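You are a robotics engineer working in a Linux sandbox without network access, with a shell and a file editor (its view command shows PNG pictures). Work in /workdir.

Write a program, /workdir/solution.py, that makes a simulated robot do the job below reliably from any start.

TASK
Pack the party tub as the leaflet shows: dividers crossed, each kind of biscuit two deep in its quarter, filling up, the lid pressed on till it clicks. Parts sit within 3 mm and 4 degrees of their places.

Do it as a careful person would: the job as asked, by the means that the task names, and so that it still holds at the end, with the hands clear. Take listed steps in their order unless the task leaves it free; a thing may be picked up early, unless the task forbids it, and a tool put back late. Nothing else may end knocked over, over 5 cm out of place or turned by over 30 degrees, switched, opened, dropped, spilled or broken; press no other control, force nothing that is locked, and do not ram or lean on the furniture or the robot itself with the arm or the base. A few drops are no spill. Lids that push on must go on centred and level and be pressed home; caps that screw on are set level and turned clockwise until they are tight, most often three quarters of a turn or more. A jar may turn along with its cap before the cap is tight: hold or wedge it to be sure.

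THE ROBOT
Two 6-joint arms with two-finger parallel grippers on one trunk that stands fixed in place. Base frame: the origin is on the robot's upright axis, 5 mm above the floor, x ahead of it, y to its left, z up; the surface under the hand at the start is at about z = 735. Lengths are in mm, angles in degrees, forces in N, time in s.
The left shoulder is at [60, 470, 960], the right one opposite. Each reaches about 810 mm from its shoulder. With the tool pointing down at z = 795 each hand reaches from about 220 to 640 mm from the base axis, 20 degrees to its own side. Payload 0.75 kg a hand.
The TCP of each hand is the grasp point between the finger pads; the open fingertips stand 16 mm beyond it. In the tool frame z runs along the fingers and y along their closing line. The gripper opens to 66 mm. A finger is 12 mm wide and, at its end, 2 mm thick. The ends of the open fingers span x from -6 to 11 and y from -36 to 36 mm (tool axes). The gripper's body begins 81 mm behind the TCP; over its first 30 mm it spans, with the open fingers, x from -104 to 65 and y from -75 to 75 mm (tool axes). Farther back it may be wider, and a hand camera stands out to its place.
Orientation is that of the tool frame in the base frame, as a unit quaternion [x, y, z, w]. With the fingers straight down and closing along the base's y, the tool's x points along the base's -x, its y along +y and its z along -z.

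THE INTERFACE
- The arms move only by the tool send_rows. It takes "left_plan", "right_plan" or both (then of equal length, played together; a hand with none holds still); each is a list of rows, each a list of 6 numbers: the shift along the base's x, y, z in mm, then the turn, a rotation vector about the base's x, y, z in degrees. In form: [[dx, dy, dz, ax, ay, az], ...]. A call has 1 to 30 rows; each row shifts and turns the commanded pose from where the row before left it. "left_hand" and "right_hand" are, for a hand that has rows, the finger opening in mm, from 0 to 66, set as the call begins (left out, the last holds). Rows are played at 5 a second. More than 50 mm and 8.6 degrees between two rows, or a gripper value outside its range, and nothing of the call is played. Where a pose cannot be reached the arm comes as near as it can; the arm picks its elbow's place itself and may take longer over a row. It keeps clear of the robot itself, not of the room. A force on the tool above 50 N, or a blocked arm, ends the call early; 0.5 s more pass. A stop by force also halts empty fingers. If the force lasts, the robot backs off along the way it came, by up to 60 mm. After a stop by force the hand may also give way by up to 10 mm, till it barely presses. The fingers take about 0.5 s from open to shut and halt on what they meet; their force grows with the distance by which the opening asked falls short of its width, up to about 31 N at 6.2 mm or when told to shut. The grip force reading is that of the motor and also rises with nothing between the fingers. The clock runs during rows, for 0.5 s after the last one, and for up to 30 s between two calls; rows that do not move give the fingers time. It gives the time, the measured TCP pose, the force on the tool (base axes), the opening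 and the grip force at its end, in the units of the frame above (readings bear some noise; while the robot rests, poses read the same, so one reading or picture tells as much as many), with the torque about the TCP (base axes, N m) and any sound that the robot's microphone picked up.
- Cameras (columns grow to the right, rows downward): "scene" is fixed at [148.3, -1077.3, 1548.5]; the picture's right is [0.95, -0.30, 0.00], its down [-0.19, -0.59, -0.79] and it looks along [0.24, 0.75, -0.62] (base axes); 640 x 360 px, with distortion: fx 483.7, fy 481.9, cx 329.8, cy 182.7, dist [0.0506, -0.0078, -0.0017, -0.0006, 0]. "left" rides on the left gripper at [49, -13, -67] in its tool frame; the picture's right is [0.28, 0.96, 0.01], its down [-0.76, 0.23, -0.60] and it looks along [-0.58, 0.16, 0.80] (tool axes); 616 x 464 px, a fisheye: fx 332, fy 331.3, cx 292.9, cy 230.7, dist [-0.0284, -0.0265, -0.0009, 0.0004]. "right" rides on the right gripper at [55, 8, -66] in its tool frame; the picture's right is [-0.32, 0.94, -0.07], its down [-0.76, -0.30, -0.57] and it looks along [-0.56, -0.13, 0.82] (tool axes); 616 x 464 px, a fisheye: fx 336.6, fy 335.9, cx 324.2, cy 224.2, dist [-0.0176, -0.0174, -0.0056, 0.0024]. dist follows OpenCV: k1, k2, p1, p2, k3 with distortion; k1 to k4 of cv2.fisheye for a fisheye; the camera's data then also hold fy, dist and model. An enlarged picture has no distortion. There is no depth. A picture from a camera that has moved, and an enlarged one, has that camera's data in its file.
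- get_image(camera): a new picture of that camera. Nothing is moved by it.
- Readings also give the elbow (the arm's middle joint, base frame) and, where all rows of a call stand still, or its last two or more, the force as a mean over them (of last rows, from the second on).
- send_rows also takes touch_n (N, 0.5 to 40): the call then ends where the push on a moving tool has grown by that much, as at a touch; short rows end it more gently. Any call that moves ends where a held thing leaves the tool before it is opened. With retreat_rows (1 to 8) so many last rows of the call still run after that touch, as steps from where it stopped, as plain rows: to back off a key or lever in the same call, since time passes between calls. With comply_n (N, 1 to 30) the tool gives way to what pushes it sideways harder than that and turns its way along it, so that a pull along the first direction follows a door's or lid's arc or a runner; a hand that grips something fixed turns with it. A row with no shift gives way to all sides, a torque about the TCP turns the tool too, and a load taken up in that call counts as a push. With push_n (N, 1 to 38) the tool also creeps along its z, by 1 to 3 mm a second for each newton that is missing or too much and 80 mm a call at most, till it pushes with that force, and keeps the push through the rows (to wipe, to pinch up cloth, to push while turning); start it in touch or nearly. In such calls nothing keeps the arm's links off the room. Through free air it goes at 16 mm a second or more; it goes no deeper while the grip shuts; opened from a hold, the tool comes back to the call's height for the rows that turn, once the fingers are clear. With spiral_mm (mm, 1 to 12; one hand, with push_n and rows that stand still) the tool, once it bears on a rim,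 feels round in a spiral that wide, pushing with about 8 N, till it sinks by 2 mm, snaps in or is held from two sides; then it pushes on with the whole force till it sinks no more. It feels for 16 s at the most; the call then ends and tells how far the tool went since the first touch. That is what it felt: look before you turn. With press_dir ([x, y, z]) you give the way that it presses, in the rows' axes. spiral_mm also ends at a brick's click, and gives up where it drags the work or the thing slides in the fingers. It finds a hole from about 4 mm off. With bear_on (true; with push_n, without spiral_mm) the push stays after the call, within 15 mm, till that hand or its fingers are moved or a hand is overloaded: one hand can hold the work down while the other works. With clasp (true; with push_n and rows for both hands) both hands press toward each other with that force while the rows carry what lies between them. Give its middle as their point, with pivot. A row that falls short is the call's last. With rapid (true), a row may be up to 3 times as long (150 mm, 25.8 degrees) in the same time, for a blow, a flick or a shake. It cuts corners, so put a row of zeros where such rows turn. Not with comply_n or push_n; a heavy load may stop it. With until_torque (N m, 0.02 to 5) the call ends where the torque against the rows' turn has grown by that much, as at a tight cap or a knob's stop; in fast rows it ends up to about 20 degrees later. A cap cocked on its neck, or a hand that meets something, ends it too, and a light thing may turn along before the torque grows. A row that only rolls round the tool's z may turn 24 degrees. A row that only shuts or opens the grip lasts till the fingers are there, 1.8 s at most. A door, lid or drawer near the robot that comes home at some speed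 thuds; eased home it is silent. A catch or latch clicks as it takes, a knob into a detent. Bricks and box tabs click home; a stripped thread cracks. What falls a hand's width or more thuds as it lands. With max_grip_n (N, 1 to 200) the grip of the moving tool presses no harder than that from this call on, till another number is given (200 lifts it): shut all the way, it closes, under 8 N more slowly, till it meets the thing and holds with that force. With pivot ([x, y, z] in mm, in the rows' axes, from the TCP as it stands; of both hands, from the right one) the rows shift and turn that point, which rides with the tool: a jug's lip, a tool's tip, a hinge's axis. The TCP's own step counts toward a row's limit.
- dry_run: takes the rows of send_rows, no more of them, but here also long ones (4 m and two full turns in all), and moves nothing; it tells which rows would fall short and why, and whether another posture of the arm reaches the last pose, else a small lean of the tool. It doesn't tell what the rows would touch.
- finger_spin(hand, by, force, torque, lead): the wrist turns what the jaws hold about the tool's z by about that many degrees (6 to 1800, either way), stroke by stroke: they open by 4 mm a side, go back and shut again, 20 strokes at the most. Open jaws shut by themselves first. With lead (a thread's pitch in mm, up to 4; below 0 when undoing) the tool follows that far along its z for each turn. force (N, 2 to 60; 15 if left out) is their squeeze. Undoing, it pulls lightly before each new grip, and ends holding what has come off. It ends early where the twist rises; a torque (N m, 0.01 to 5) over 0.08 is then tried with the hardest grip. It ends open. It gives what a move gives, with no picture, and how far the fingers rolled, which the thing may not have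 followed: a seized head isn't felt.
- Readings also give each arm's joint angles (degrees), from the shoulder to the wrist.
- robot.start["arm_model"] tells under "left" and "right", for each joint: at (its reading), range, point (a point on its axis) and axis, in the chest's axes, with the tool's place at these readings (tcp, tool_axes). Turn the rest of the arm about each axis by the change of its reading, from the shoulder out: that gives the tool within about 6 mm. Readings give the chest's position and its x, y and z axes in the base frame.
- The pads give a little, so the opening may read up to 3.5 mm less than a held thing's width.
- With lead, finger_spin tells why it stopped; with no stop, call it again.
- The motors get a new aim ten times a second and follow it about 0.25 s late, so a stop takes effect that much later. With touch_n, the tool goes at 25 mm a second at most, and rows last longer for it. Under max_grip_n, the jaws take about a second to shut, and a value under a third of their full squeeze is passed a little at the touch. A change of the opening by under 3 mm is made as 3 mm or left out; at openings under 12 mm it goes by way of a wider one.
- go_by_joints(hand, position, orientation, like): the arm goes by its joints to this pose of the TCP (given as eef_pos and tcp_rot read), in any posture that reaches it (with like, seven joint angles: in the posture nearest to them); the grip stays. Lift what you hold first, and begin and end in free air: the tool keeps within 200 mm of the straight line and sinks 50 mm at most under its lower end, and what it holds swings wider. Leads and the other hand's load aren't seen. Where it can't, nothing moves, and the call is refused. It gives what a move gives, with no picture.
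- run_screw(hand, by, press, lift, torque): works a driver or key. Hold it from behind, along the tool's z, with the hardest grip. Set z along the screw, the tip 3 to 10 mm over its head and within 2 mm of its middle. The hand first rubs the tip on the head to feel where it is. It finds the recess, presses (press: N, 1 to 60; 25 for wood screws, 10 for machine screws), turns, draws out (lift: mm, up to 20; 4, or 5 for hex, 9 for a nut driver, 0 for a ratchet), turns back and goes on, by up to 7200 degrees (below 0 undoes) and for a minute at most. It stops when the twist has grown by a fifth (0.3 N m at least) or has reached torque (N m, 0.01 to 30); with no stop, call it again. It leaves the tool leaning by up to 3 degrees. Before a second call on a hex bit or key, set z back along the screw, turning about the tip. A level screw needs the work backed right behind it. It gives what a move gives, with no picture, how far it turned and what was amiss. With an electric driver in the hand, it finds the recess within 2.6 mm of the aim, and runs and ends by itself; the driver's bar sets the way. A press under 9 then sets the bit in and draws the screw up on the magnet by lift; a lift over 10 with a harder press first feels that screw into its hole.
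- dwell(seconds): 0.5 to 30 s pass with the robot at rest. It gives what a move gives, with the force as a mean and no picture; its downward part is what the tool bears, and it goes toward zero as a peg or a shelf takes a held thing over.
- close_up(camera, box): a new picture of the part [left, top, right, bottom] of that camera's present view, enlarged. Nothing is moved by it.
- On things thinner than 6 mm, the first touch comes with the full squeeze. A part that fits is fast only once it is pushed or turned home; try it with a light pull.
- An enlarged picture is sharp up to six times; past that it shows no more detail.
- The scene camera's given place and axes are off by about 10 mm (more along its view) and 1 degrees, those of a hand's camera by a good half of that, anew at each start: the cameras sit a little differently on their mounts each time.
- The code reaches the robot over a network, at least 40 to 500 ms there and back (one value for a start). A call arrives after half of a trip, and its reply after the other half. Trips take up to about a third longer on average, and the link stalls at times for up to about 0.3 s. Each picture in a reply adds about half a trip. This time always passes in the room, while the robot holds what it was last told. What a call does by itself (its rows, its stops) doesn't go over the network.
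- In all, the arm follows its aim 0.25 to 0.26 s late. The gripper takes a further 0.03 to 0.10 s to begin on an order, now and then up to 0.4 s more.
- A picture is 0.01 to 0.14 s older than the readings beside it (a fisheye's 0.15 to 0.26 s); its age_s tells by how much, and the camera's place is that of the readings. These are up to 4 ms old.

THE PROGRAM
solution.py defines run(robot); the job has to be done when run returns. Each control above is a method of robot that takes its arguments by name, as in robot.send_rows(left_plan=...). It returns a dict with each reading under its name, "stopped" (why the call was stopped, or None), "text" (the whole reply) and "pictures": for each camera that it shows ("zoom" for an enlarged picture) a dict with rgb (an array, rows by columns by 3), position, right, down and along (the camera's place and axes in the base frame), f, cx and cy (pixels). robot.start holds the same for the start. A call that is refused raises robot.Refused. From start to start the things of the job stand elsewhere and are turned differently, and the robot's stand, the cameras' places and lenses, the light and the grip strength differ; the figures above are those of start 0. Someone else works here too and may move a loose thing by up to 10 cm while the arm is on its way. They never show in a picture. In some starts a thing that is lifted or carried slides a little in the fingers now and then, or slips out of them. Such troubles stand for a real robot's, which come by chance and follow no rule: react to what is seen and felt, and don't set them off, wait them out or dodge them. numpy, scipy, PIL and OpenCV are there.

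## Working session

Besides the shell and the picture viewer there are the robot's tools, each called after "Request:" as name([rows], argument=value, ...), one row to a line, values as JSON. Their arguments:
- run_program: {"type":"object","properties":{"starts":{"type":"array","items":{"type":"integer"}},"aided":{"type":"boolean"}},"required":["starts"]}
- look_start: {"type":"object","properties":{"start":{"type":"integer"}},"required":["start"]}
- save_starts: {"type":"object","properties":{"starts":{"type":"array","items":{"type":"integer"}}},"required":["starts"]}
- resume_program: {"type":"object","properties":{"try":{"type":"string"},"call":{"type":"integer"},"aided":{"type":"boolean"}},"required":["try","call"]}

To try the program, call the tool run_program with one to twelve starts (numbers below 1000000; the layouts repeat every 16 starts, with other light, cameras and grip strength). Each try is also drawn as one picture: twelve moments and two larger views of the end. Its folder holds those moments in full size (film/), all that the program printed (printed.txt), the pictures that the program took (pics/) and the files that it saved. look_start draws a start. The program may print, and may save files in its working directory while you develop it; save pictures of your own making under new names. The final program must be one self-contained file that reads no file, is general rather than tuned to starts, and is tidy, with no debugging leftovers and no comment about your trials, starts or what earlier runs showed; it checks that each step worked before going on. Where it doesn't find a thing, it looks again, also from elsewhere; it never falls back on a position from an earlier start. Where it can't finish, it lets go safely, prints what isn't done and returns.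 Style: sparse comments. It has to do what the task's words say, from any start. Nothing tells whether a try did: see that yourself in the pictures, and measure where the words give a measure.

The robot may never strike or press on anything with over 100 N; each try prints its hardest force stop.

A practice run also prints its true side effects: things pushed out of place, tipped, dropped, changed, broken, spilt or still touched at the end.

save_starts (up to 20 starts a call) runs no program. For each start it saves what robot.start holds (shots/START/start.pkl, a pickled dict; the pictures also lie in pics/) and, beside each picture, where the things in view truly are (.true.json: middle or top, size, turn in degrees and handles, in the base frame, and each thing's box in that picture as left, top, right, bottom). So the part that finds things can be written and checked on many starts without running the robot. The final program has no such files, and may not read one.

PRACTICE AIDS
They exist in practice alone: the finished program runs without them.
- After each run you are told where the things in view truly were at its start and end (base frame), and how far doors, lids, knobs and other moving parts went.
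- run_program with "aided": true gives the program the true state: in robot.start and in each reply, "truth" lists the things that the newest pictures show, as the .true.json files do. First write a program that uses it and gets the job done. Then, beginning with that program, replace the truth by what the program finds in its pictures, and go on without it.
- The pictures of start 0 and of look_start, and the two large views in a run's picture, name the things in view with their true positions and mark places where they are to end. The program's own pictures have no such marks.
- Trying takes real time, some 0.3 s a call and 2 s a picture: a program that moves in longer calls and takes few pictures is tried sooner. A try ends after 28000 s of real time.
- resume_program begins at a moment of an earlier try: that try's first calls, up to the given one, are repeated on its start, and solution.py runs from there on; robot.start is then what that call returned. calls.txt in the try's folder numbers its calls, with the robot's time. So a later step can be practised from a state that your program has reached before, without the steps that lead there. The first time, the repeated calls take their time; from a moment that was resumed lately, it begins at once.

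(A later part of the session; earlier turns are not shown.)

```bash
cd /workdir && sed -n 440,926p src/h_job.py
```

```text
        self.world.link(name, "tub", frame(p=seat), spread(0, 0.5, 1, 1))
        self.eyes.things[name] = biscuit(kind_of(name))
        self.eyes.loose.discard(name)
        self.stacks[quarter].append(name)
        self.unchecked.add(quarter)

    def quarter_plan(self, arm, quarter, normal=None):
        """(pitch, turn) to hold a biscuit level in its quarter, the fingers square to the dividers, or None."""
        seat, yaw = self.biscuit_seat(quarter), yaw_of(self.world.pose("tub"))
        plans = []
        for turn, pitch in itertools.product((-180, -90, 0, 90), range(-6, 25, 3)):
            R = pointing(yaw + turn, pitch)
            tilt = 0 if normal is None else angle_between(R[2], normal)
            if tilt < 12 - 4 * len(self.stacks[quarter]) and all(arm.reaches(tips_at(R, seat + height * UP)) for height in (8, 66)):
                plans.append((abs(pitch) + tilt ** 2 / 10 + abs(wrap(yaw + turn - arm.bearing(seat))) / 45, pitch, turn))
        return min(plans)[1:] if plans else None

    def packers(self, quarter):
        """The arms that can fill a quarter, the better one first, with the pitch that each needs."""
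        plans = [(arm, self.quarter_plan(arm, quarter)) for arm in (self.right, self.left)]
        pitches = sorted(((arm, plan[0]) for arm, plan in plans if plan), key=lambda pair: pair[1])
        if not pitches:
            raise Failed("the tub is out of reach")
        return pitches

    def least_pitch(self, arm, point):
        bearing = arm.bearing(point)
        turns = (0, 90, -90, 120, -120) if point[0] < 280 else (0,)
        return next((pitch for pitch in range(0, 37, 3) for turn in turns
                     if arm.reaches(tips_at(pointing(bearing + turn, pitch), point))), np.inf)

    def lies_plainly(self, name):
        """Whether a single picture from above is sure to show a biscuit."""
        return tilt_of(self.world.pose(name)) < 15 and not self.eyes.in_tub(self.place(name)) and self.fumbles < 3

    def view_biscuit(self, arm, name):
        """A picture that confirms a biscuit's place, or None if it does not lie plainly."""
        if not self.lies_plainly(name):
            return None
        self.aim(arm, self.place(name, BISCUIT_MIDDLE), 180)
        eyes, view = self.eyes, self.eyes.look(arm.side)
        if name not in eyes.notice_biscuits(view) and not (name in eyes.loose and eyes.track(view, name)):
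            self.fumble(name, f"the {name} has moved")
        return view

    def biscuit_hold(self, takers, name, view=None):
        """How best to take a biscuit as it lies, by its rim or its faces: the arm, the tool's turn, the tips' offset
        from the biscuit's middle, and the opening. Each taker is an arm and the pitch at which to hold it level."""
        radius = BISCUIT_RADIUS * self.world.scale
        middle, normal = self.place(name, BISCUIT_MIDDLE), self.world.pose(name)[:3, 2]
        grips = [(0, 0, 11)] + [(back, 1.5, 5) for back in ((0, 4, -4) if view else (0, 4, -4, 8, -8, 11, -11))]
        headings, options = yaw_of(self.world.pose("tub")) + np.arange(0, 360, 15), []
        crowds = self.eyes.crowding(view, middle, headings) if view else 0 * headings
        for (rank, (arm, pitch)), (heading, crowd), lean, roll in itertools.product(
                enumerate(takers), zip(headings, crowds), range(-42, 43, 3), [0] if view else (0, 4, -4, 9, -9, 18, -18, 30, -30)):
            R = pointing(heading, lean, roll)
            _, across, along = normal @ R
            cost = (35 * rank + 40 * crowd + abs(wrap(heading - arm.bearing(middle))) / 45 + (lean ** 2 + roll ** 2) / 60
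                    + angle_between(normal @ R, pointing(0, pitch)[2]) * (3 if normal[2] < -0.5 else 1))
            if abs(across) < 0.2:
                depth = 4 * (1 - along ** 2) * (abs(normal[2]) < 0.9)
                options += [(cost + 40 * abs(across) + abs(back) + 2 * high + 11 - wider,
                             arm, R, back * R[:, 0] + (depth - high - 0.8) * R[:, 2], 2 * radius + wider)
                            for back, high, wider in grips]
            elif abs(across) > 0.94:
                edge = (5 - radius) * unit(R[:, 2] - along * normal)
                options.append((cost + 300 * (1 - abs(across)), arm, R, edge + 5 * R[:, 2], 22))

        def surcharge(arm, R, offset, opening):
            T = tips_at(R, middle + offset)
            return (arm.barrier(T, T @ frame(p=-24 * UP))
                    or max(self.squeeze(T, opening, name), self.squeeze(T, min(opening - 7, 2 * radius), name)))

        return cheapest(options, surcharge, f"the {name}")

    def take_biscuit(self, name, arm, R, offset, opening):
        eyes, k = self.eyes, self.world.scale
        plain, by_rim = self.lies_plainly(name), opening > 30

        def grasp(distance):
            return tips_at(R, self.place(name, BISCUIT_MIDDLE) + offset - distance * R[:, 2])

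        self.travel(arm, grasp(24 if plain else 45), within=2, opening=opening if by_rim else 50, max_grip_n=FULL_GRIP)
        view = eyes.look(arm.side)
        if eyes.in_tub(self.place(name)):
            eyes.track_tub(view, self.fitted)
        if not eyes.track(view, name) and plain:
            self.fumble(name, f"the {name} has moved")
        arm.go(grasp(11 if plain else 26), within=1.3, step=6, opening=opening)
        arm.go(grasp(0), within=1.4, upright=0.8, step=4)
        width = k * (2 * BISCUIT_RADIUS if by_rim else BISCUIT_HEIGHT)
        if by_rim:
            arm.pinch(width)
            self.note_hold(arm, name, (width - 8, width + 1.5), spread(1.5, 1, 2, 1), BISCUIT_MIDDLE)
        else:
            arm.grip(0, SOFT_GRIP)
            self.note_hold(arm, name, (5, 19), spread(2, 2, 2, 2), BISCUIT_MIDDLE, UP)
        across = self.world.pose(name, arm.side)[1, :3]
        eyes.things[name] = biscuit(kind_of(name), squash=max(1 - (arm.span + PAD_GIVE) / width, 0) * np.outer(across, across))
        eyes.loose.remove(name)
        self.rise(arm)

    def set_down(self, giver):
        """Sets the held biscuit down, as nearly filling up as can be, where its packer gets a good hold of it."""
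        world, eyes, name = self.world, self.eyes, giver.held
        taker = self.packers(self.order.index(kind_of(name)))[0][0]
        others = np.array([self.place(other) for other in eyes.loose] + [self.place("lid")])
        spots = []
        for cost, spot in self.spots:
            spot = self.on_table(*spot)
            gap = min(norm((others - spot)[:, :2]).min() - 2 * BISCUIT_RADIUS * world.scale,
                      abs(apply(inverse(world.pose("tub")), spot)[:2]).max() - (TUB_HALF + 30) * world.scale)
            if gap > 4:
                stretch = [max(norm((spot - SHOULDERS[arm.side])[:2]) - 560, 0) for arm in (giver, taker)]
                spots.append((cost + max(16 - gap, 0) + stretch[0] / 4 + stretch[1] / 2 + max(280 - spot[0], 0) / 3
                              + norm(spot - SHOULDERS[taker.side]) / 30, spot))
        spots.sort(key=lambda pair: pair[0])

        def rest(spot, heading, lean, roll, height):
            R, held = pointing(heading, lean, roll), world.pose(name, giver.side)
            depth = BISCUIT_HEIGHT / 2 * abs(R[2] @ held[:3, 2]) + BISCUIT_RADIUS * norm(R[:2] @ held[:3, 2])
            return frame(R, spot + (depth * world.scale + height) * UP - R @ apply(held, BISCUIT_MIDDLE * world.scale))

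        def surcharge(*plan):
            return giver.barrier(rest(*plan, 0), rest(*plan, 40)) or self.squeeze(rest(*plan, 1), giver.opening + 10, name)

        leans = []
        for lean, roll in itertools.product(range(-48, 52, 3), (0, -20, 20, -36, 36)):
            tilt = angle_between(pointing(0, lean, roll)[2], world.pose(name, giver.side)[:3, 2])
            # up to about 100 degrees it stands on its rim, beyond that it falls on its face
            leans.append((min(tilt ** 2 / 12, 1.5 * tilt) + lean ** 2 / 100 + abs(roll) / 2 if tilt < 99 else 500 - tilt, lean, roll))
        plan = cheapest([(cost + more + abs(turn) / 45, spot, giver.bearing(spot) + turn, lean, roll)
                         for cost, spot in spots[:8] + spots[8::len(spots) // 24 + 1]
                         for more, lean, roll in sorted(leans)[:16] for turn in range(-150, 181, 30)],
                        surcharge, "a clear spot on the table")
        self.travel(giver, rest(*plan, 25), within=2.5)
        eyes.track_held(eyes.look(giver.side), giver)
        giver.go(rest(*plan, 8), within=2, upright=1, step=8)
        giver.go(rest(*plan, 1.5), step=3)
        tilt, giver.held = tilt_of(world.pose(name)), None
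        world.link(name, "table", frame(p=plan[0] - self.on_table(0, 0)), spread(4, 2, 1, 1))
        eyes.things[name] = biscuit(kind_of(name))
        eyes.loose.add(name)
        if tilt > 25 or self.fumbles:
            self.note_loss(name)
        giver.grip(giver.opening + 10)
        giver.go(giver.pose @ frame(p=-24 * UP), step=8)
        self.rise(giver)

    def fetch_biscuit(self, quarter):
        """Takes a biscuit for a quarter, if possible with an arm that can also seat it."""
        eyes, kind, packers = self.eyes, self.order[quarter], self.packers(quarter)
        packer, least = packers[0]
        name = min(eyes.of_kind(kind), key=lambda name: (tilt_of(self.world.pose(name)) < 15,
                                                         norm(self.place(name) - SHOULDERS[packer.side])))
        needs = {arm: self.least_pitch(arm, self.place(name)) for arm in self.arms.values()}
        direct = [(arm, pitch) for arm, pitch in packers if max(needs[arm] - 6, pitch) <= least + 3]
        helpers = [(arm, 3) for arm in needs if arm is packer or needs[packer] > 24]
        arm, pitch = min(direct or helpers, key=lambda pair: needs[pair[0]] + pair[1])
        taker, *hold = self.biscuit_hold([(arm, pitch), (self.other(arm), 3)], name, self.view_biscuit(arm, name))
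        if taker is not arm:
            self.view_biscuit(taker, name)
        self.take_biscuit(name, taker, *hold)

    def deliver_biscuit(self, arm):
        """Seats the held biscuit in its quarter, or sets it down if this hold or this arm won't do."""
        world, name = self.world, arm.held
        quarter = self.order.index(kind_of(name))
        layer = len(self.stacks[quarter])
        plan = self.quarter_plan(arm, quarter, world.pose(name, arm.side)[:3, 2])
        if not plan or plan[0] > self.packers(quarter)[0][1] + 9 or layer > min(map(len, self.stacks)):
            return self.set_down(arm)
        opening = 2 * BISCUIT_RADIUS * world.scale + 3.3 + 2 * layer

        def seat(height, roll=0):
            R = pointing(yaw_of(world.pose("tub")) + plan[1], plan[0], roll)
            middle = BISCUIT_MIDDLE * world.scale
            return frame(R, self.biscuit_seat(quarter) + height * UP + middle - R @ apply(world.pose(name, arm.side), middle))

        def surcharge(height, roll):
            return arm.barrier(seat(height, roll)) + 20 * (self.room(seat(height, roll), opening) < 0.5)

        self.hover(arm, lambda: seat(58 - 12 * layer))
        # touching down would drag what lies below; the fingers get deeper if they lean away from the wall
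        least = 3.5 + 0.25 * tilt_of(seat(0) @ world.pose(name, arm.side))
        low, roll = cheapest([(height + abs(roll) / 3, height, roll) for roll in range(-5, 6)
                              for height in np.arange(least + abs(roll) / 6, 11, 0.5)], surcharge, "the tub's floor")
        arm.go(seat(low + 13, roll), seat(low + 7, roll), within=1.5, step=10)
        self.watch(arm)
        arm.go(seat(low, roll), within=0.9, lever=20, upright=0.35, step=3)
        self.stack(name, quarter)
        self.let_go(arm, opening)

    def check_quarter(self, quarter):
        """Measures the top biscuit of a quarter, and strikes it off the stack if it is out of place."""
        stack, arms = self.stacks[quarter], [arm for arm, _ in self.packers(quarter)]
        if stack:
            name, arm = stack[-1], self.last_used if self.last_used in arms else arms[0]
            self.world.fade(name, 1.0, spread(3.5, 0, 0, 0))
            if name not in self.look_into_tub(arm, QUARTERS[quarter] * 0.7):
                return self.note_loss(name)
            if norm((self.place(name) - self.biscuit_seat(quarter))[:2]) > LAYER_TOLERANCES[len(stack) - 1]:
                return self.eyes.loose.add(stack.pop())
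        self.unchecked.remove(quarter)

    # ------------------------------------------------------------ stray biscuits

    def known(self, kind):
        held = [arm.held for arm in self.arms.values() if arm.held and kind_of(arm.held) == kind]
        return self.eyes.of_kind(kind) + self.stacks[self.order.index(kind)] + held

    def missing(self):
        return [kind for kind in KINDS if len(self.known(kind)) < 2]

    def find_stray(self, kind):
        """Finds a lost biscuit, however it lies: near where it was lost, or else anywhere on the table."""
        eyes, where, tried = self.eyes, self.last_seen, []
        seats = sorted((self.place("tub", [*quarter, 15]) for quarter in QUARTERS), key=lambda seat: norm(seat - where))
        hideouts = [where] * (not eyes.in_tub(where)) + seats * eyes.in_tub(where, 60)
        arm = self.nearest_arm(where)
        self.aim(arm, where, 260, pitch=-15)
        for view, _ in itertools.chain([(eyes.look(arm.side), None)], self.tour()):
            eyes.track(view, "tub")
            if self.fumbles < 2:
                eyes.notice_biscuits(view)
            centre, radius = (self.world.pose(view.camera)[:3, 3], 200) if tried else (where, 130)
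            blobs = [point for point in eyes.blobs(view, kind, self.known(kind), centre, radius)
                     if all(norm(point - decoy) > 22 for colour, decoy in self.decoys if colour == kind)]
            for point in blobs[:2] + hideouts:
                if kind in self.missing() and all(norm(point - other) > 25 for other in tried):
                    tried.append(point)
                    self.inspect(kind, point)
            if kind not in self.missing():
                return
        raise Failed(f"a {kind} biscuit was not found")

    def inspect(self, kind, point):
        """Looks at a point from three sides, and enters the biscuits of this kind that lie there."""
        world, eyes, arm, shots = self.world, self.eyes, self.nearest_arm(point), []
        if self.least_pitch(arm, point + [30, 0, 0]) > 36:
            return
        slants = ring(0.5, -1, 3)
        if eyes.in_tub(point, 10):
            # through the clear walls, as the dividers would be in the way
            slants = np.array([[0, 0, -1], [-0.55, 0, -1], [0, -0.55, -1]]) * np.sign(apply(inverse(world.pose("tub")), point))
            world.fade("tub", 1.0, spread(2, 0, 0, 1))
        for slant in slants:
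            self.peek(arm, point, world.pose("tub")[:3, :3] @ unit(slant))
            view = eyes.look(arm.side)
            if eyes.in_tub(point, 60):
                eyes.track_tub(view, self.fitted)
            shots.append((view, world.pose("tub", view.camera)))
        poses = [world.pose("tub") @ T for T in eyes.fit_strays(shots, kind, point)]
        core = ring(16, BISCUIT_HEIGHT / 2, 12) * world.scale
        for name in self.known(kind):
            if any(eyes.biscuit_gap(name, apply(T, core)) < (25 if len(poses) > 1 else -2) for T in poses):
                self.note_loss(name)
        for T in poses[:2 - len(self.known(kind))]:
            name, parent = eyes.new_name(kind), "tub" if eyes.in_tub(T[:3, 3]) else "table"
            world.link(name, parent, inverse(world.pose(parent)) @ T, spread(1.0 if parent == "tub" else 6, 1.0, 2, 2))
            eyes.things[name] = biscuit(kind, "any" if parent == "tub" else "colour")
            eyes.loose.add(name)

    def drag(self, name, shift):
        """Slides a biscuit along under the shut fingertips, which bear on it lightly."""
        eyes, normal, fingers = self.eyes, self.world.pose(name)[:3, 2], finger_points(0)
        uphill = BISCUIT_RADIUS * self.world.scale * unit(UP - normal[2] * normal) * (abs(normal[2]) < 0.6)
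        origin, top = self.place(name), self.place(name, BISCUIT_MIDDLE) + uphill

        def touch(heading, lean, ahead):
            poses = (tips_at(pointing(heading, lean), top + ahead * unit(shift) + z * UP) for z in np.arange(18, -12, -0.25))
            return next((T for T in poses if eyes.biscuit_gap(name, apply(T, fingers)) < 0), None)

        def surcharge(arm, heading, lean, ahead):
            rough = tips_at(pointing(heading, lean), top)
            T = None if arm.barrier(shifted(rough, 45 * UP), shifted(rough, shift)) else touch(heading, lean, ahead)
            return np.inf if T is None else self.squeeze(T, 0, name) + self.squeeze(shifted(T, shift), 0, name)

        arm, *plan = cheapest([(abs(lean) + abs(turn) / 30 + ahead + 5 * (arm is not self.last_used),
                                arm, arm.bearing(top) + turn, lean, ahead) for arm in self.arms.values()
                               for lean in range(-20, 26, 5) for turn in range(-90, 91, 30) for ahead in (0, 4, 8)],
                              surcharge, f"the top of the {name}")
        T = touch(*plan)
        self.travel(arm, shifted(T, 45 * UP), opening=0)
        eyes.track_tub(eyes.look(arm.side), self.contents() + [name])
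        T = shifted(T, self.place(name) - origin)
        arm.go(shifted(T, 7 * UP), within=1.2, upright=1, step=8)
        arm.go(shifted(T, -2.5 * UP), step=1.5, in_touch=True)
        T = shifted(T, np.r_[(arm.tips - apply(T, FINGERTIP))[:2], -2.5])
        # the play in the joints makes the tips fall short, so the camera tells how far is left
        goal = self.world.pose(name, "tub")[:3, 3] + shift @ self.world.pose("tub")[:3, :3]
        for _ in range(4):
            T = shifted(T, shift * [1, 1, 0] - 0.25 * UP)
            arm.go(T, step=2, in_touch=True)
            self.world.fade(arm.side, 1.0, spread(2, 1, 0.6, 0.2))
            self.world.fade(name, 1.0, spread(norm(shift), 0, 0, 0))
            view = eyes.look(arm.side)
            seen = eyes.track_tub(view, self.fitted) and eyes.track(view, name)
            shift = apply(self.world.pose("tub"), goal) - self.place(name)
            if not seen or norm(shift[:2]) < 0.9 or self.room(shifted(T, shift), 0, name) < 0:
                break
        self.rise(arm)

    def sort_out(self, name):
        """Takes one step with a biscuit that lies wrongly in the tub: slides it home, takes it out or frees it."""
        world, middle = self.world, self.place(name, BISCUIT_MIDDLE)
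        quarter = min(range(4), key=lambda quarter: norm((self.biscuit_seat(quarter) - middle)[:2]))
        shift = (self.biscuit_seat(quarter) - middle) * [1, 1, 0]
        self.unchecked.add(quarter)
        if (self.order[quarter] == kind_of(name) and not self.stacks[quarter] and tilt_of(world.pose(name)) < 8
                and self.place(name)[2] < self.biscuit_seat(quarter)[2] + 5):
            if norm(shift) > LAYER_TOLERANCES[0]:
                self.drag(name, shift)
            return self.stack(name, quarter)
        try:
            hold = self.biscuit_hold(self.packers(quarter), name)
        except Failed:
            self.drag(name, shift if abs(world.pose(name)[2, 2]) > 0.98 else 9 * unit(shift))
            return self.note_loss(name)
        self.take_biscuit(name, *hold)

    def strays(self):
        """The biscuits that lie wrongly in the tub, from the top down."""
        return sorted((name for name in self.eyes.loose if self.eyes.in_tub(self.place(name, BISCUIT_MIDDLE))),
                      key=lambda name: -self.place(name, BISCUIT_MIDDLE)[2])

    def pack_biscuits(self):
        for _ in self.packing_steps:
            arm, quarter = self.holder(), min(range(4), key=lambda quarter: len(self.stacks[quarter]))
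            if arm and self.strays():
                self.set_down(arm)
            elif self.missing() and not arm:
                self.find_stray(self.missing()[0])
            elif self.strays():
                self.sort_out(self.strays()[0])
            elif self.unchecked:
                self.check_quarter(min(self.unchecked))
            elif arm:
                self.deliver_biscuit(arm)
            elif len(self.stacks[quarter]) < 2:
                self.fetch_biscuit(quarter)
            else:
                return
        raise Failed("the biscuits do not stay in their places")

    # ------------------------------------------------------------ the lid

    def lid_seat(self, turn, height=0.0):
        return self.world.pose("tub") @ frame(rot_z(turn), (LID_SEAT * self.world.scale + height) * UP)

    def take_lid(self):
        world, arm = self.world, self.right
        self.locate(arm, "lid")
        options = []
        for heading, pitch, turn in itertools.product(range(0, 360, 15), range(0, 31, 5), range(0, 360, 90)):
            hold = tips_at(pointing(heading, pitch), (16 * world.scale + pitch / 10) * UP)
            options.append((pitch + abs(wrap(heading, 90)) / 10, hold, turn))
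        hold, self.flip = cheapest(
            options, lambda T, turn: self.effort(arm, world.pose("lid") @ T, self.lid_seat(turn) @ T), "the lid")

        def grasp(height):
            return world.pose("lid") @ shifted(hold, height * UP)

        self.travel(arm, grasp(40), within=2, opening=46)
        if not self.eyes.track(self.eyes.look(arm.side), "lid"):
            raise Failed("the lid has moved")
        arm.go(grasp(22), within=2)
        arm.go(grasp(0), within=1.3, step=6)
        arm.grip(0, FULL_GRIP)
        self.note_hold(arm, "lid", (17, 33), [1, 0.5, 1.3, 0.5, 0.6, 1])
        for stack in self.stacks:
            self.eyes.things[stack[-1]] = biscuit(kind_of(stack[-1]), "any")
        self.lift(arm, np.array([1.0, 0, 0]))

    def set_lid(self):
        world, arm = self.world, self.right

        def seat(height):
            return shifted(self.lid_seat(self.flip, height), -LID_DRIFT) @ inverse(world.pose("lid", arm.side))

        self.hover(arm, lambda: seat(60), lever=80)
        self.hover(arm, lambda: seat(20), lever=80)
        arm.clicked = False
        arm.go(seat(11), within=1.1, lever=80, upright=0.3, step=3)
        arm.go(seat(2.5), step=2)
        world.link("lid", "tub", inverse(world.pose("tub")) @ self.lid_seat(self.flip, 2), spread(3, 3, 2, 2))
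        self.eyes.things["lid"] = FALLEN_LID
        self.let_go(arm, arm.opening + 18)

    def lid_is_square(self):
        """Measures the lid against the parts seen through it. Tells whether it lies centred and level."""
        arm, eyes = self.right, self.eyes
        self.aim(arm, self.place("lid", 20 * UP), 165, pitch=-10)
        self.world.fade("tub", 1.0, spread(3, 0, 0, 1))
        self.world.fade("lid", 1.0, spread(2, 2, 1, 1))
        view = eyes.look(arm.side)
        seen = eyes.track(view, "lid", start=self.world.pose("lid"))
        view.hidden += eyes.patch(view, "lid")
        seen = seen and eyes.track_tub(view, self.contents(), False)
        error = difference(self.world.pose("lid"), self.lid_seat(self.flip))
        return seen and norm(error[:3]) < 3.6 and abs(error[3:]).max() < 1.5

    def press_lid(self):
        arm = self.right
        knob = self.place("lid", (0, 0, KNOB_TOP))
        R = pointing(arm.bearing(knob), self.least_pitch(arm, knob))
        self.travel(arm, tips_at(R, knob + 25 * UP), opening=0)
        arm.go(tips_at(R, knob + 10 * UP), within=1.5)
        arm.go(tips_at(R, knob), step=2)
        for force in (8, 14, 20, 25, 30, 34, 38, 41):
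            arm.press(force)
            if arm.clicked:
                break
        arm.press(0)
        arm.go(shifted(arm.pose, 10 * UP), shifted(arm.pose, 80 * UP), step=10)

    def fetch_lid(self):
        """Takes the lid. If it may have jolted the tub, it is first laid aside and the contents are gone over."""
        if self.unchecked and not self.holder() and norm(self.place("lid") - self.ways_up["lid"][0][:3, 3]) > 30:
            self.take_lid()
        if self.unchecked and self.right.held == "lid":
            self.put_down(self.right)
        if self.right.held != "lid":
            self.pack_biscuits()
            self.take_lid()

    def close_tub(self):
        if not (self.right.clicked and self.world.links["lid"][0] == "tub"):
            self.fetch_lid()
            self.set_lid()
        for _ in range(2):
            if not self.lid_is_square() and not self.right.clicked:
                self.unchecked = set(range(4))
                raise Failed("the lid lies askew on the tub")
            self.press_lid()
            if self.right.clicked:
                return
        raise Failed("the lid did not click")

    # ------------------------------------------------------------ the whole

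    def recover(self):
        """Gets the hands clear after a step has failed, and notes what can no longer be trusted."""
        arm = self.holder()
        if arm and not arm.feels(arm.span / 2):
            if self.eyes.in_tub(arm.tips, 110 if arm.held == "lid" else 60):
                self.unchecked = set(range(4))
            self.note_loss(arm.held)
            arm.held = None
        elif arm:
            self.fumbles += 1
            if self.fumbles > 1:
                self.put_down(arm)
        elif "tub" in self.eyes.things and self.strays() and not self.missing():
            self.note_loss(self.strays()[0])
        for arm in self.arms.values():
            self.rise(arm)

    def withdraw(self):
        if self.holder():
            self.put_down(self.holder())
        for arm in self.arms.values():
            self.park(arm)


def run(robot):
    job = Job(robot)

    def attempt(label, step, tries):
        for count in range(tries):
            try:
                if count:
                    job.recover()
                step()
                return True
            except (Failed, robot.Refused) as problem:
                print(f"{label}: {problem}")
        return False

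    steps = [("look the table over", job.survey, 2), ("find clear spots", job.find_clear_spots, 2),
             ("read the leaflet", job.read_leaflet, 2), ("cross the dividers", job.cross_dividers, 8),
             ("pack the biscuits", job.pack_biscuits, 12), ("press the lid on", job.close_tub, 8)]
    while steps and attempt(*steps[0]):
        del steps[0]
    attempt("clear the hands", job.withdraw, 3)
    if steps:
        print("Not done:", "; ".join(label for label, _, _ in steps))
```

```bash
cd /workdir && cat src/g_eyes.py
```

```text
# ---------------------------------------------------------------- finding and following things

class Thing:
    """How a part looks, the convex bodies that hide what is behind it, what it stands on,
    and its play there and in a grip."""

    def __init__(self, shape, pattern, bodies, level, play=(0.5, 0.4), slide=(2.5, 0.5, 2.5, 1, 4, 2)):
        self.shape, self.pattern, self.bodies, self.level = shape, pattern, bodies, level
        self.play, self.slide = spread(25, *play, 10), np.array(slide)


def biscuit(kind=None, channel="colour", play=(4, 3), squash=0.0):
    girth = GIRTHS.get(kind, 1.0)
    shape = partial(biscuit_shape, stretch=np.diag([girth, girth, 1]) - squash, channel=channel)
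    return Thing(shape, BISCUIT_PATTERN, [np.r_[ring(22, 0, 16), ring(22, BISCUIT_HEIGHT, 16)]], TRAY_FLOOR, play)


def divider(slot, channel):
    bodies = [box((x, x + 38), (-1.5, 1.5), (0, DIVIDER_HEIGHT)) for x in range(-76, 76, 38)]
    return Thing(partial(divider_shape, slot=slot, channel=channel), DIVIDER_PATTERN, bodies, BOARD_TOP,
                 slide=(0.7, 0, 2.5, 0, 5, 0))


def fallen_dividers(slot):
    """The ways in which a divider lands: how it then looks, and its pose from where its pattern is found."""
    upright, flat = divider(slot, "any"), Thing(partial(flat_divider_shape, slot=slot), FLAT_PATTERN, [], 18.0, (14, 12))
    upright.pattern, upright.play = RIDGE_PATTERN, spread(25, 8, 2, 10)
    return [(upright, [frame(p=(x, 0, z)) for x in (-16, -8, 0, 8, 16) for z in (-6, 2, 10)]),
            (flat, [frame(rot([90 * side, 0, 0]), (0, side * DIVIDER_HEIGHT / 2, 0)) for side in (-1, 1)])]


def kind_of(name):
    return name.split()[0]


GIRTHS = dict(zip(KINDS, (0.99, 1.003, 1.014, 0.993)))
SLOTS = {"lower divider": 1, "upper divider": -1}
TUB = Thing(tub_shape, TUB_PATTERN, [], 0.0, (0.1, 0.1))
LID_BODIES = [KNOB] + [box((x, x + 54), (LID_PANE_HALF, LID_HALF), (3, 10)) @ R.T for R in SIDES for x in (-81, -27, 27)]
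LID = Thing(lid_shape, LID_PATTERN, LID_BODIES, BOARD_TOP)
FALLEN_LID = Thing(lid_shape, LID_PATTERN, LID_BODIES, 22.0, (18, 12))


class Eyes:
    """Takes pictures and feeds what they show to the filter."""

    def __init__(self, robot, world, arms):
        self.robot, self.world, self.arms = robot, world, arms
        self.things = {}
        self.loose = set()
        self.serial = itertools.count(1)
        self.lenses = {camera: View(picture, camera) for camera, picture in robot.start["pictures"].items()}

    def track_fingers(self, view, side, share=0.7):
        """Finds how a camera truly stands to a hand from the outline of the fingers."""
        def shape(eye):
            return finger_shape(eye, self.arms[side].opening)

        T = self.world.pose(side, view.camera)
        pieces = apply(T, shape(inverse(T)[:3, 3])[0][1])
        inward = 3 * edge_normals(view.project(pieces))
        shifts = np.array(list(itertools.product(range(-20, 21), range(-20, 21), range(-21, 22, 3))), float)
        pixels = view.project(pieces[:, 0] + shifts[:, None])
        light = np.minimum(view.channels["light"], 1.2)
        score = np.nansum(sample(light, pixels - inward) - sample(light, pixels + inward), 1)
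        return self.believe(view, side, self.world.fit(view, side, shape, shifted(T, shifts[score.argmax()]), 2.5), share, 8)

    def take(self, camera, points=None):
        """A new picture, enlarged round these points of the base frame where that helps."""
        lens, picture = self.lenses[camera], None
        if points is not None:
            pixels = lens.project(apply(inverse(self.world.pose(lens.camera)), points))
            low, high = np.clip(pixels.min(0), 0, lens.size), np.clip(pixels.max(0), 0, lens.size)
            if 20 < (high - low).min() and (high - low).max() < 430:
                box = [int(v) for v in np.r_[low, high]]
                picture = self.robot.close_up(camera=camera, box=box)["pictures"]["zoom"]
        if picture is None:
            picture = self.robot.get_image(camera=camera)["pictures"][camera]
        return View(picture, camera)

    def look(self, camera, points=None):
        """A new picture with the robot masked."""
        return self.mask(self.take(camera, points))

    def mask(self, view):
        for side, arm in self.arms.items():
            T = self.world.pose(side, view.camera)
            for finger in (-1, 1):
                taper = np.concatenate([finger_corners(arm.opening, finger, length) for length in (15, 30, 45, 60)])
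                for part in (taper, knuckle_corners(arm.opening, finger)):
                    view.hidden += view.patch(apply(T, part), 3)
        black = ((view.channels["light"] < 0.5) & (view.channels["colour"] < 0.45)).astype(np.float32)
        view.hidden += cv2.dilate(cv2.erode(black, np.ones((7, 7), np.uint8)), np.ones((11, 11), np.uint8))
        return view

    def candidates(self, view, thing, centre, radius, count):
        world = self.world
        base = world.pose("table")[2, 3] + thing.level * world.scale
        return thing.pattern.search(view, world.pose(view.camera), base, world.scale, centre, radius, count)

    def stand(self, name, thing, T):
        """Enters a thing as standing upright at about this place."""
        local = inverse(self.world.pose("table")) @ T
        anchor = frame(rot_z(yaw_of(local)), [*local[:2, 3], thing.level * self.world.scale])
        self.things[name] = thing
        self.world.link(name, "table", anchor, thing.play)

    def placed(self, view, fit):
        """The pose of a fit in the base frame."""
        return self.world.pose(view.camera) @ frame(fit.pose[:3, :3], fit.pose[:3, 3] * self.world.scale)

    def trial(self, view, thing, T, reach=7.0):
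        """Fits a thing near this pose without any change to what is known."""
        self.stand("trial", thing, T)
        return self.world.fit(view, "trial", thing.shape, reach=reach)

    def adopt(self, view, name, thing, T, share=0.6, count=22, reach=7.0):
        """Enters a thing afresh if the picture shows it near this pose."""
        fit = self.trial(view, thing, T, reach)
        good = fit.share >= share and fit.count >= count and fit.surprise < 5
        if good:
            self.stand(name, thing, T)
            self.world.accept(view, name, fit)
        return good

    def refit(self, view, name, start=None, reach=None):
        """Fits a known thing, beginning where it is thought to be or at this pose in the base frame."""
        if start is not None:
            start = inverse(self.world.pose(view.camera)) @ start
            start[:3, 3] /= self.world.scale
        return self.world.fit(view, name, self.things[name].shape, start, reach)

    def best_fit(self, view, name, starts, reach=2.5):
        return max((self.refit(view, name, T, reach) for T in starts), key=lambda fit: fit.support - fit.surprise)

    def believe(self, view, name, fit, share, count):
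        good = fit.share >= share and fit.count >= count and fit.surprise < 5
        if good:
            self.world.accept(view, name, fit)
        return good

    def track(self, view, name, share=0.6, count=16, start=None):
        """Refines a thing that is about where it is thought to be."""
        return self.believe(view, name, self.refit(view, name, start, None if start is None else 6.0), share, count)

    def track_held(self, view, arm):
        """Refines what a hand holds, and masks it."""
        world, name, grip = self.world, arm.held, arm.side + " grip"
        world.fade(grip, 1.0, 0.05 * self.things[name].slide)
        firm, cov = self.refit(view, name), world.cov.copy()
        world.fade(grip, 1.0, self.things[name].slide)
        slid = self.slid_fit(view, name, grip)
        seen = slid.support - slid.surprise > firm.support + 2.5 and self.believe(view, name, slid, 0.6, 14)
        if not seen:
            world.cov = cov
            seen = self.believe(view, name, firm, 0.5, 10) or self.track_swung(view, name, grip)
        view.hidden += self.patch(view, name)
        return seen

    def slid_fit(self, view, name, grip, farthest=4):
        """The best fit of a held thing that may have slid or swung between the fingers."""
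        world = self.world
        starts = [world.pose(grip) @ frame(rot_y(swing), drop * UP) @ world.pose(name, grip)
                  for swing in (0, -5, 5, -11, 11) for drop in (0, 4)]
        T = self.placed(view, self.best_fit(view, name, starts))
        shifts = np.arange(-farthest, farthest + 1, 2)[:, None] * world.pose(grip)[:3, 0]
        return self.best_fit(view, name, [shifted(T, shift) for shift in shifts], 1.3)

    def track_from_side(self, camera, arm):
        """Measures a held divider against the fingers. The holder's own camera sees it only edge on."""
        world, name, grip = self.world, arm.held, arm.side + " grip"
        world.fade(camera, 1.0, spread(3, 3, 0.2, 0.2))
        view = self.take(camera, apply(world.pose(name), box((-90, 90), (-20, 20), (-20, 70)) * world.scale))
        if self.track_fingers(view, arm.side, 0.5):
            cov = world.cov.copy()
            world.fade(grip, 1.0, [6, 0, 2.5, 0, 5, 0])
            if not self.believe(view, name, self.slid_fit(self.mask(view), name, grip, 18), 0.65, 24):
                world.cov = cov

    def track_swung(self, view, name, grip):
        """Looks for a held thing that has been knocked far round between the fingers."""
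        world = self.world
        (side, anchor), mean, cov = world.links[grip], world.mean.copy(), world.cov.copy()

        def swung(angle):
            world.link(grip, side, anchor @ frame(rot_y(angle)), self.things[name].slide)
            return self.refit(view, name, reach=6.0)

        if self.believe(view, name, swung(max(range(-60, 61, 6), key=lambda angle: swung(angle).support)), 0.7, 20):
            return True
        world.links[grip], world.mean, world.cov = (side, anchor), mean, cov
        return False

    def patch(self, view, name):
        """A mask of what a thing covers in a picture."""
        T = self.world.pose(name, view.camera)
        return sum(view.patch(apply(T, body * self.world.scale), 2) for body in self.things[name].bodies)

    def track_tub(self, view, contents, rim=True):
        """Refines the tub's pose from its own outline and those of its contents, as one body."""
        world = self.world
        parts = [(self.things[name].shape, world.expect(name, "tub")[0]) for name in ["tub"] * rim + contents]

        def shape(eye):
            return [(channel, apply(T, pieces), np.hypot(roughness, 0.2)) for part, T in parts
                    for channel, pieces, roughness in part(apply(inverse(T), eye))]

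        fit = max((world.fit(view, "tub", shape, reach=reach) for reach in (2.0, 4.5, 9.0)), key=lambda fit: fit.support)
        return self.believe(view, "tub", fit, 0.5, 14)

    def find(self, view, name):
        """Tracks the tub or the lid, and searches round its place if it is not there."""
        if self.track(view, name, share=0.68):
            return True
        thing, last = self.things[name], self.world.pose(name)
        for _, T in self.candidates(view, thing, last[:3, 3], 130, 3):
            T = frame(rot_z(yaw_of(last) + wrap(yaw_of(T) - yaw_of(last), 90)), T[:3, 3])
            if self.track(view, name, 0.65, 22, T) or any(
                    self.adopt(view, name, thing, T, 0.7, 30, reach) for reach in (7.0, 18.0)):
                return True
        return False

    def within(self, name, point, margin=0.0):
        """Whether a point lies over or under the tub or the lid."""
        return bool(name in self.things and abs(apply(inverse(self.world.pose(name)), point)[:2]).max()
                    < TUB_HALF * self.world.scale + margin)

    def in_tub(self, point, margin=0.0):
        return self.within("tub", point, margin)

    def new_name(self, kind):
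        return f"{kind} biscuit {next(self.serial)}"

    def of_kind(self, kind):
        return sorted(name for name in self.loose if kind_of(name) == kind)

    def notice_biscuits(self, view, play=(4, 3)):
        """Brings the list of biscuits outside the tub up to date. Returns those that the picture shows."""
        camera, seen = self.world.pose(view.camera), []
        for score, T in self.candidates(view, biscuit(), camera[:3, 3], 420, 24):
            if score < 0.6 or self.in_tub(T[:3, 3]):
                continue
            # each biscuit entered corrects the camera's place
            fit = self.trial(view, biscuit(play=play), self.world.pose(view.camera) @ inverse(camera) @ T)
            kind, T = biscuit_kind(view, fit.pose), frame(p=self.placed(view, fit)[:3, 3])
            if kind is None or fit.share < 0.65 or fit.count < 24:
                continue
            distances = {name: norm(self.world.pose(name)[:2, 3] - T[:2, 3]) for name in self.of_kind(kind)}
            name = min(distances, key=distances.get, default=None)
            if name is None or distances[name] > 36:
                name = self.new_name(kind)
            if name not in seen and (name in self.loose and self.track(view, name, start=T)
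                                     or self.adopt(view, name, biscuit(kind, play=play), T)):
                self.loose.add(name)
                seen.append(name)
        for name in self.loose - set(seen):
            colour = visible(view, view.channels["colour"], self.world.pose(name, view.camera), ring(14, 8, 12))
            if (colour < 0.3).mean() > 0.9 and not self.in_tub(self.world.pose(name)[:3, 3]):
                self.loose.remove(name)
        return seen

    def blobs(self, view, kind, known, centre, radius):
        """Places with the colour of this kind of biscuit, other than the known ones, the likeliest first."""
        steps = np.arange(-radius, radius, 3.0)
        grid = np.dstack(np.meshgrid(centre[0] + steps, centre[1] + steps, self.world.pose("table")[2, 3] + 15))
        image = kind_mask(view.rgb, kind)
        for name in known:
            image = np.minimum(image, 1 - self.patch(view, name))
        solid = np.nan_to_num(visible(view, image, inverse(self.world.pose(view.camera)), grid))
        score = ndimage.gaussian_filter(solid, 4) - 1.5 * ndimage.gaussian_filter(solid, 12)
        peaks = (score == ndimage.maximum_filter(score, 15)) & (score > 0.1)
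        return list(grid[peaks][np.argsort(-score[peaks])])

    def fit_strays(self, shots, kind, centre):
        """The poses in the tub's frame of the biscuits of a kind that lie anyhow near a point.
        Each shot is a picture and the tub's pose as seen from its camera."""
        k = self.world.scale
        inside, centre = self.in_tub(centre), apply(inverse(self.world.pose("tub")), centre) / k
        disc = np.mgrid[-70:70:2.0, -70:70:2.0].reshape(2, -1).T
        places = np.mgrid[-51:52:3, -51:52:3, 6:55:3].reshape(3, -1).T + centre * [1, 1, 0]
        rays, backing = [], 0
        for view, T in shots:
            eye, dough = inverse(T)[:3, 3] / k, kind_mask(view.rgb, kind)
            # another kind may cover this one
            votes = dough - (1 - dough) * (1 - 0.7 * np.max([kind_mask(view.rgb, other) for other in KINDS], 0))
            points = centre + disc[norm(disc) < 70] @ upright_on(unit(centre - eye))[:, :2].T
            rays.append(np.c_[points, unit(points - eye), np.nan_to_num(visible(view, votes, T, points * k))])
            backing += np.nan_to_num(visible(view, ndimage.grey_closing(dough, 41), T, places * k), nan=0.5)
        points, directions, votes = np.split(np.concatenate(rays), (3, 6), 1)
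        depths = -points[:, :2] / directions[:, :2]
        met = points[:, None] + depths[..., None] * directions[:, None]
        depths[(abs(met[..., :2]).max(2) > DIVIDER_HALF) | (met[..., 2] > TUB_FLOOR + DIVIDER_HEIGHT)] = np.inf
        lines = Sightlines(points, directions, votes[:, 0], TUB_FLOOR if inside else -2)
        guesses = lines.explain(places[backing > backing.max() - 1.2], (depths.min(1), np.zeros(len(points), bool)),
                                0.3 if inside else 0.55)
        return [frame(upright_on(guess[3:]), k * (guess[:3] - BISCUIT_HEIGHT / 2 * guess[3:])) for guess in guesses]

    def biscuit_gap(self, name, points):
        """How far the nearest of these points is outside a biscuit."""
        k = self.world.scale
        local = apply(inverse(self.world.pose(name)), points) - k * BISCUIT_MIDDLE
        return np.maximum(norm(local[:, :2]) - k * BISCUIT_RADIUS, abs(local[:, 2]) - k * BISCUIT_HEIGHT / 2).min()

    def divider_lines(self, view, centre, radius):
        """Poses of what may be upright dividers, unsure along their length."""
        world, lines = self.world, []
        base = world.pose("table")[2, 3] + BOARD_TOP * world.scale
        for pattern, least, most in ((DIVIDER_PATTERN, 0.55, 2), (RIDGE_PATTERN, 0.65, 4)):
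            for score, T in pattern.search(view, world.pose(view.camera), base, world.scale, centre, radius, 14):
                if (score > least and len(lines) < most
                        and not any(self.within(name, T[:3, 3], 2) for name in ("tub", "lid"))
                        and all(abs(apply(inverse(other), T[:3, 3])[1]) > 12 for other in lines)):
                    lines.append(T)
        return lines

    def identify_divider(self, view, centre, name):
        """Enters the divider if the picture shows its slot. Tells whether it does."""
        options = []
        for T in self.divider_lines(view, centre, 110):
            fit = self.trial(view, divider(0, "pale"), T, 5.0)
            scores = slot_scores(view, fit.pose)
            score, shift = scores[SLOTS[name]]
            if fit.share > 0.45 and score > max(1.2, scores[-SLOTS[name]][0]):
                options.append((score, self.placed(view, fit) @ frame(p=(shift * self.world.scale, 0, 0))))
        return any(self.adopt(view, name, divider(SLOTS[name], "pale"), T, 0.55, 20, 2.5)
                   for _, T in sorted(options, key=lambda option: -option[0]))

    def spot_divider(self, view, name):
        """Enters a divider that has fallen, flat or upright, near where it was. Tells whether the picture shows it."""
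        world, where, options = self.world, self.world.pose(name)[:3, 3], []
        for thing, poses in fallen_dividers(SLOTS[name]):
            for (_, T), pose in itertools.product(self.candidates(view, thing, where, 140, 3), poses):
                link = "table", inverse(world.pose("table")) @ T @ pose, thing.play
                world.link("trial", *link)
                options.append((world.fit(view, "trial", thing.shape, reach=7.0), thing, link))
        fit, thing, link = max(options, key=lambda option: option[0].support / (option[0].seen.sum() + 10))
        if fit.share < 0.75 or fit.count < 28:
            return False
        self.things[name] = thing
        world.link(name, *link)
        return self.believe(view, name, fit, 0, 0)

    def clutter(self, view, points):
        """How much edge or colour the picture shows at points of the base frame, from 0 to 1; NaN if unseen."""
        light = np.log(view.channels["light"])
        edges = cv2.morphologyEx(cv2.blur(light, (3, 3)), cv2.MORPH_GRADIENT, np.ones((3, 3), np.uint8))
        image = np.clip(np.maximum(edges / 0.2 - 0.25, view.channels["colour"] / 0.3 - 1), 0, 1)
        return visible(view, image, inverse(self.world.pose(view.camera)), points)

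    def crowding(self, view, middle, headings):
        """For each heading of the hand: how much is in the fingers' way beside a biscuit.
        A long dark line counts most, as a finger outside the tray's rim would take the tray along."""
        radius = BISCUIT_RADIUS * self.world.scale
        ridges = ndimage.grey_dilation(ndimage.black_tophat(np.log(view.channels["light"]), 7), 3)
        ridges[ndimage.grey_dilation(view.channels["colour"], 7) > 0.5] = np.nan
        turns, distances = np.arange(0, 360, 4)[:, None], radius + np.arange(-2, 18)
        lines = around([[[[across, along, 0] for along in range(-60, 61, 4)] for across in distances]], len(turns))
        votes = np.tanh(visible(view, ridges, inverse(self.world.pose(view.camera)), middle + lines) / 0.25)
        rims = np.maximum(*(np.nansum(part, 2) / (np.isfinite(part).sum(2) + 2) for part in (votes[..., :20], votes[..., -20:])))
        pads = around([[x, radius + y, 0] for x in (-8, -4, 0, 4, 8) for y in (4, 6, 8, 10, 13)], 2)
        for heading in headings:
            angles = np.radians(turns - heading)
            reach = (radius + 7.5) * abs(np.sin(angles)) + 5 * abs(np.cos(angles))
            yield (ramp(rims, 0.45, 0.7) * np.clip((reach + 2 - distances) / 8, 0, 1.5)).max() + np.nan_to_num(
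                self.clutter(view, middle + pads @ rot_z(heading).T), nan=0.3).mean()

    def read_leaflet(self, side):
        """The kinds in the order of the quarters, if this camera sees them drawn behind the tub."""
        tub = self.world.pose("tub")
        camera = inverse(self.world.pose(side + " camera"))
        up, across = np.mgrid[420:30:-1, 450:-450:-1]
        plane = apply(tub, np.dstack([300 + 0.57 * up, across, 0.82 * up]))

        def read(view, points):
            return drawn_order(np.nan_to_num(visible(view, view.rgb, camera, points), nan=0.5))

        score, _, (row, column) = read(self.look(side), plane)
        if score < 0.04:
            return None
        panel = plane[max(row - 55, 0):row + 55, max(column - 55, 0):column + 55]
        score, order, _ = read(self.take(side, panel[::10, ::10].reshape(-1, 3)), panel)
        return order if score > 0.15 else None
```

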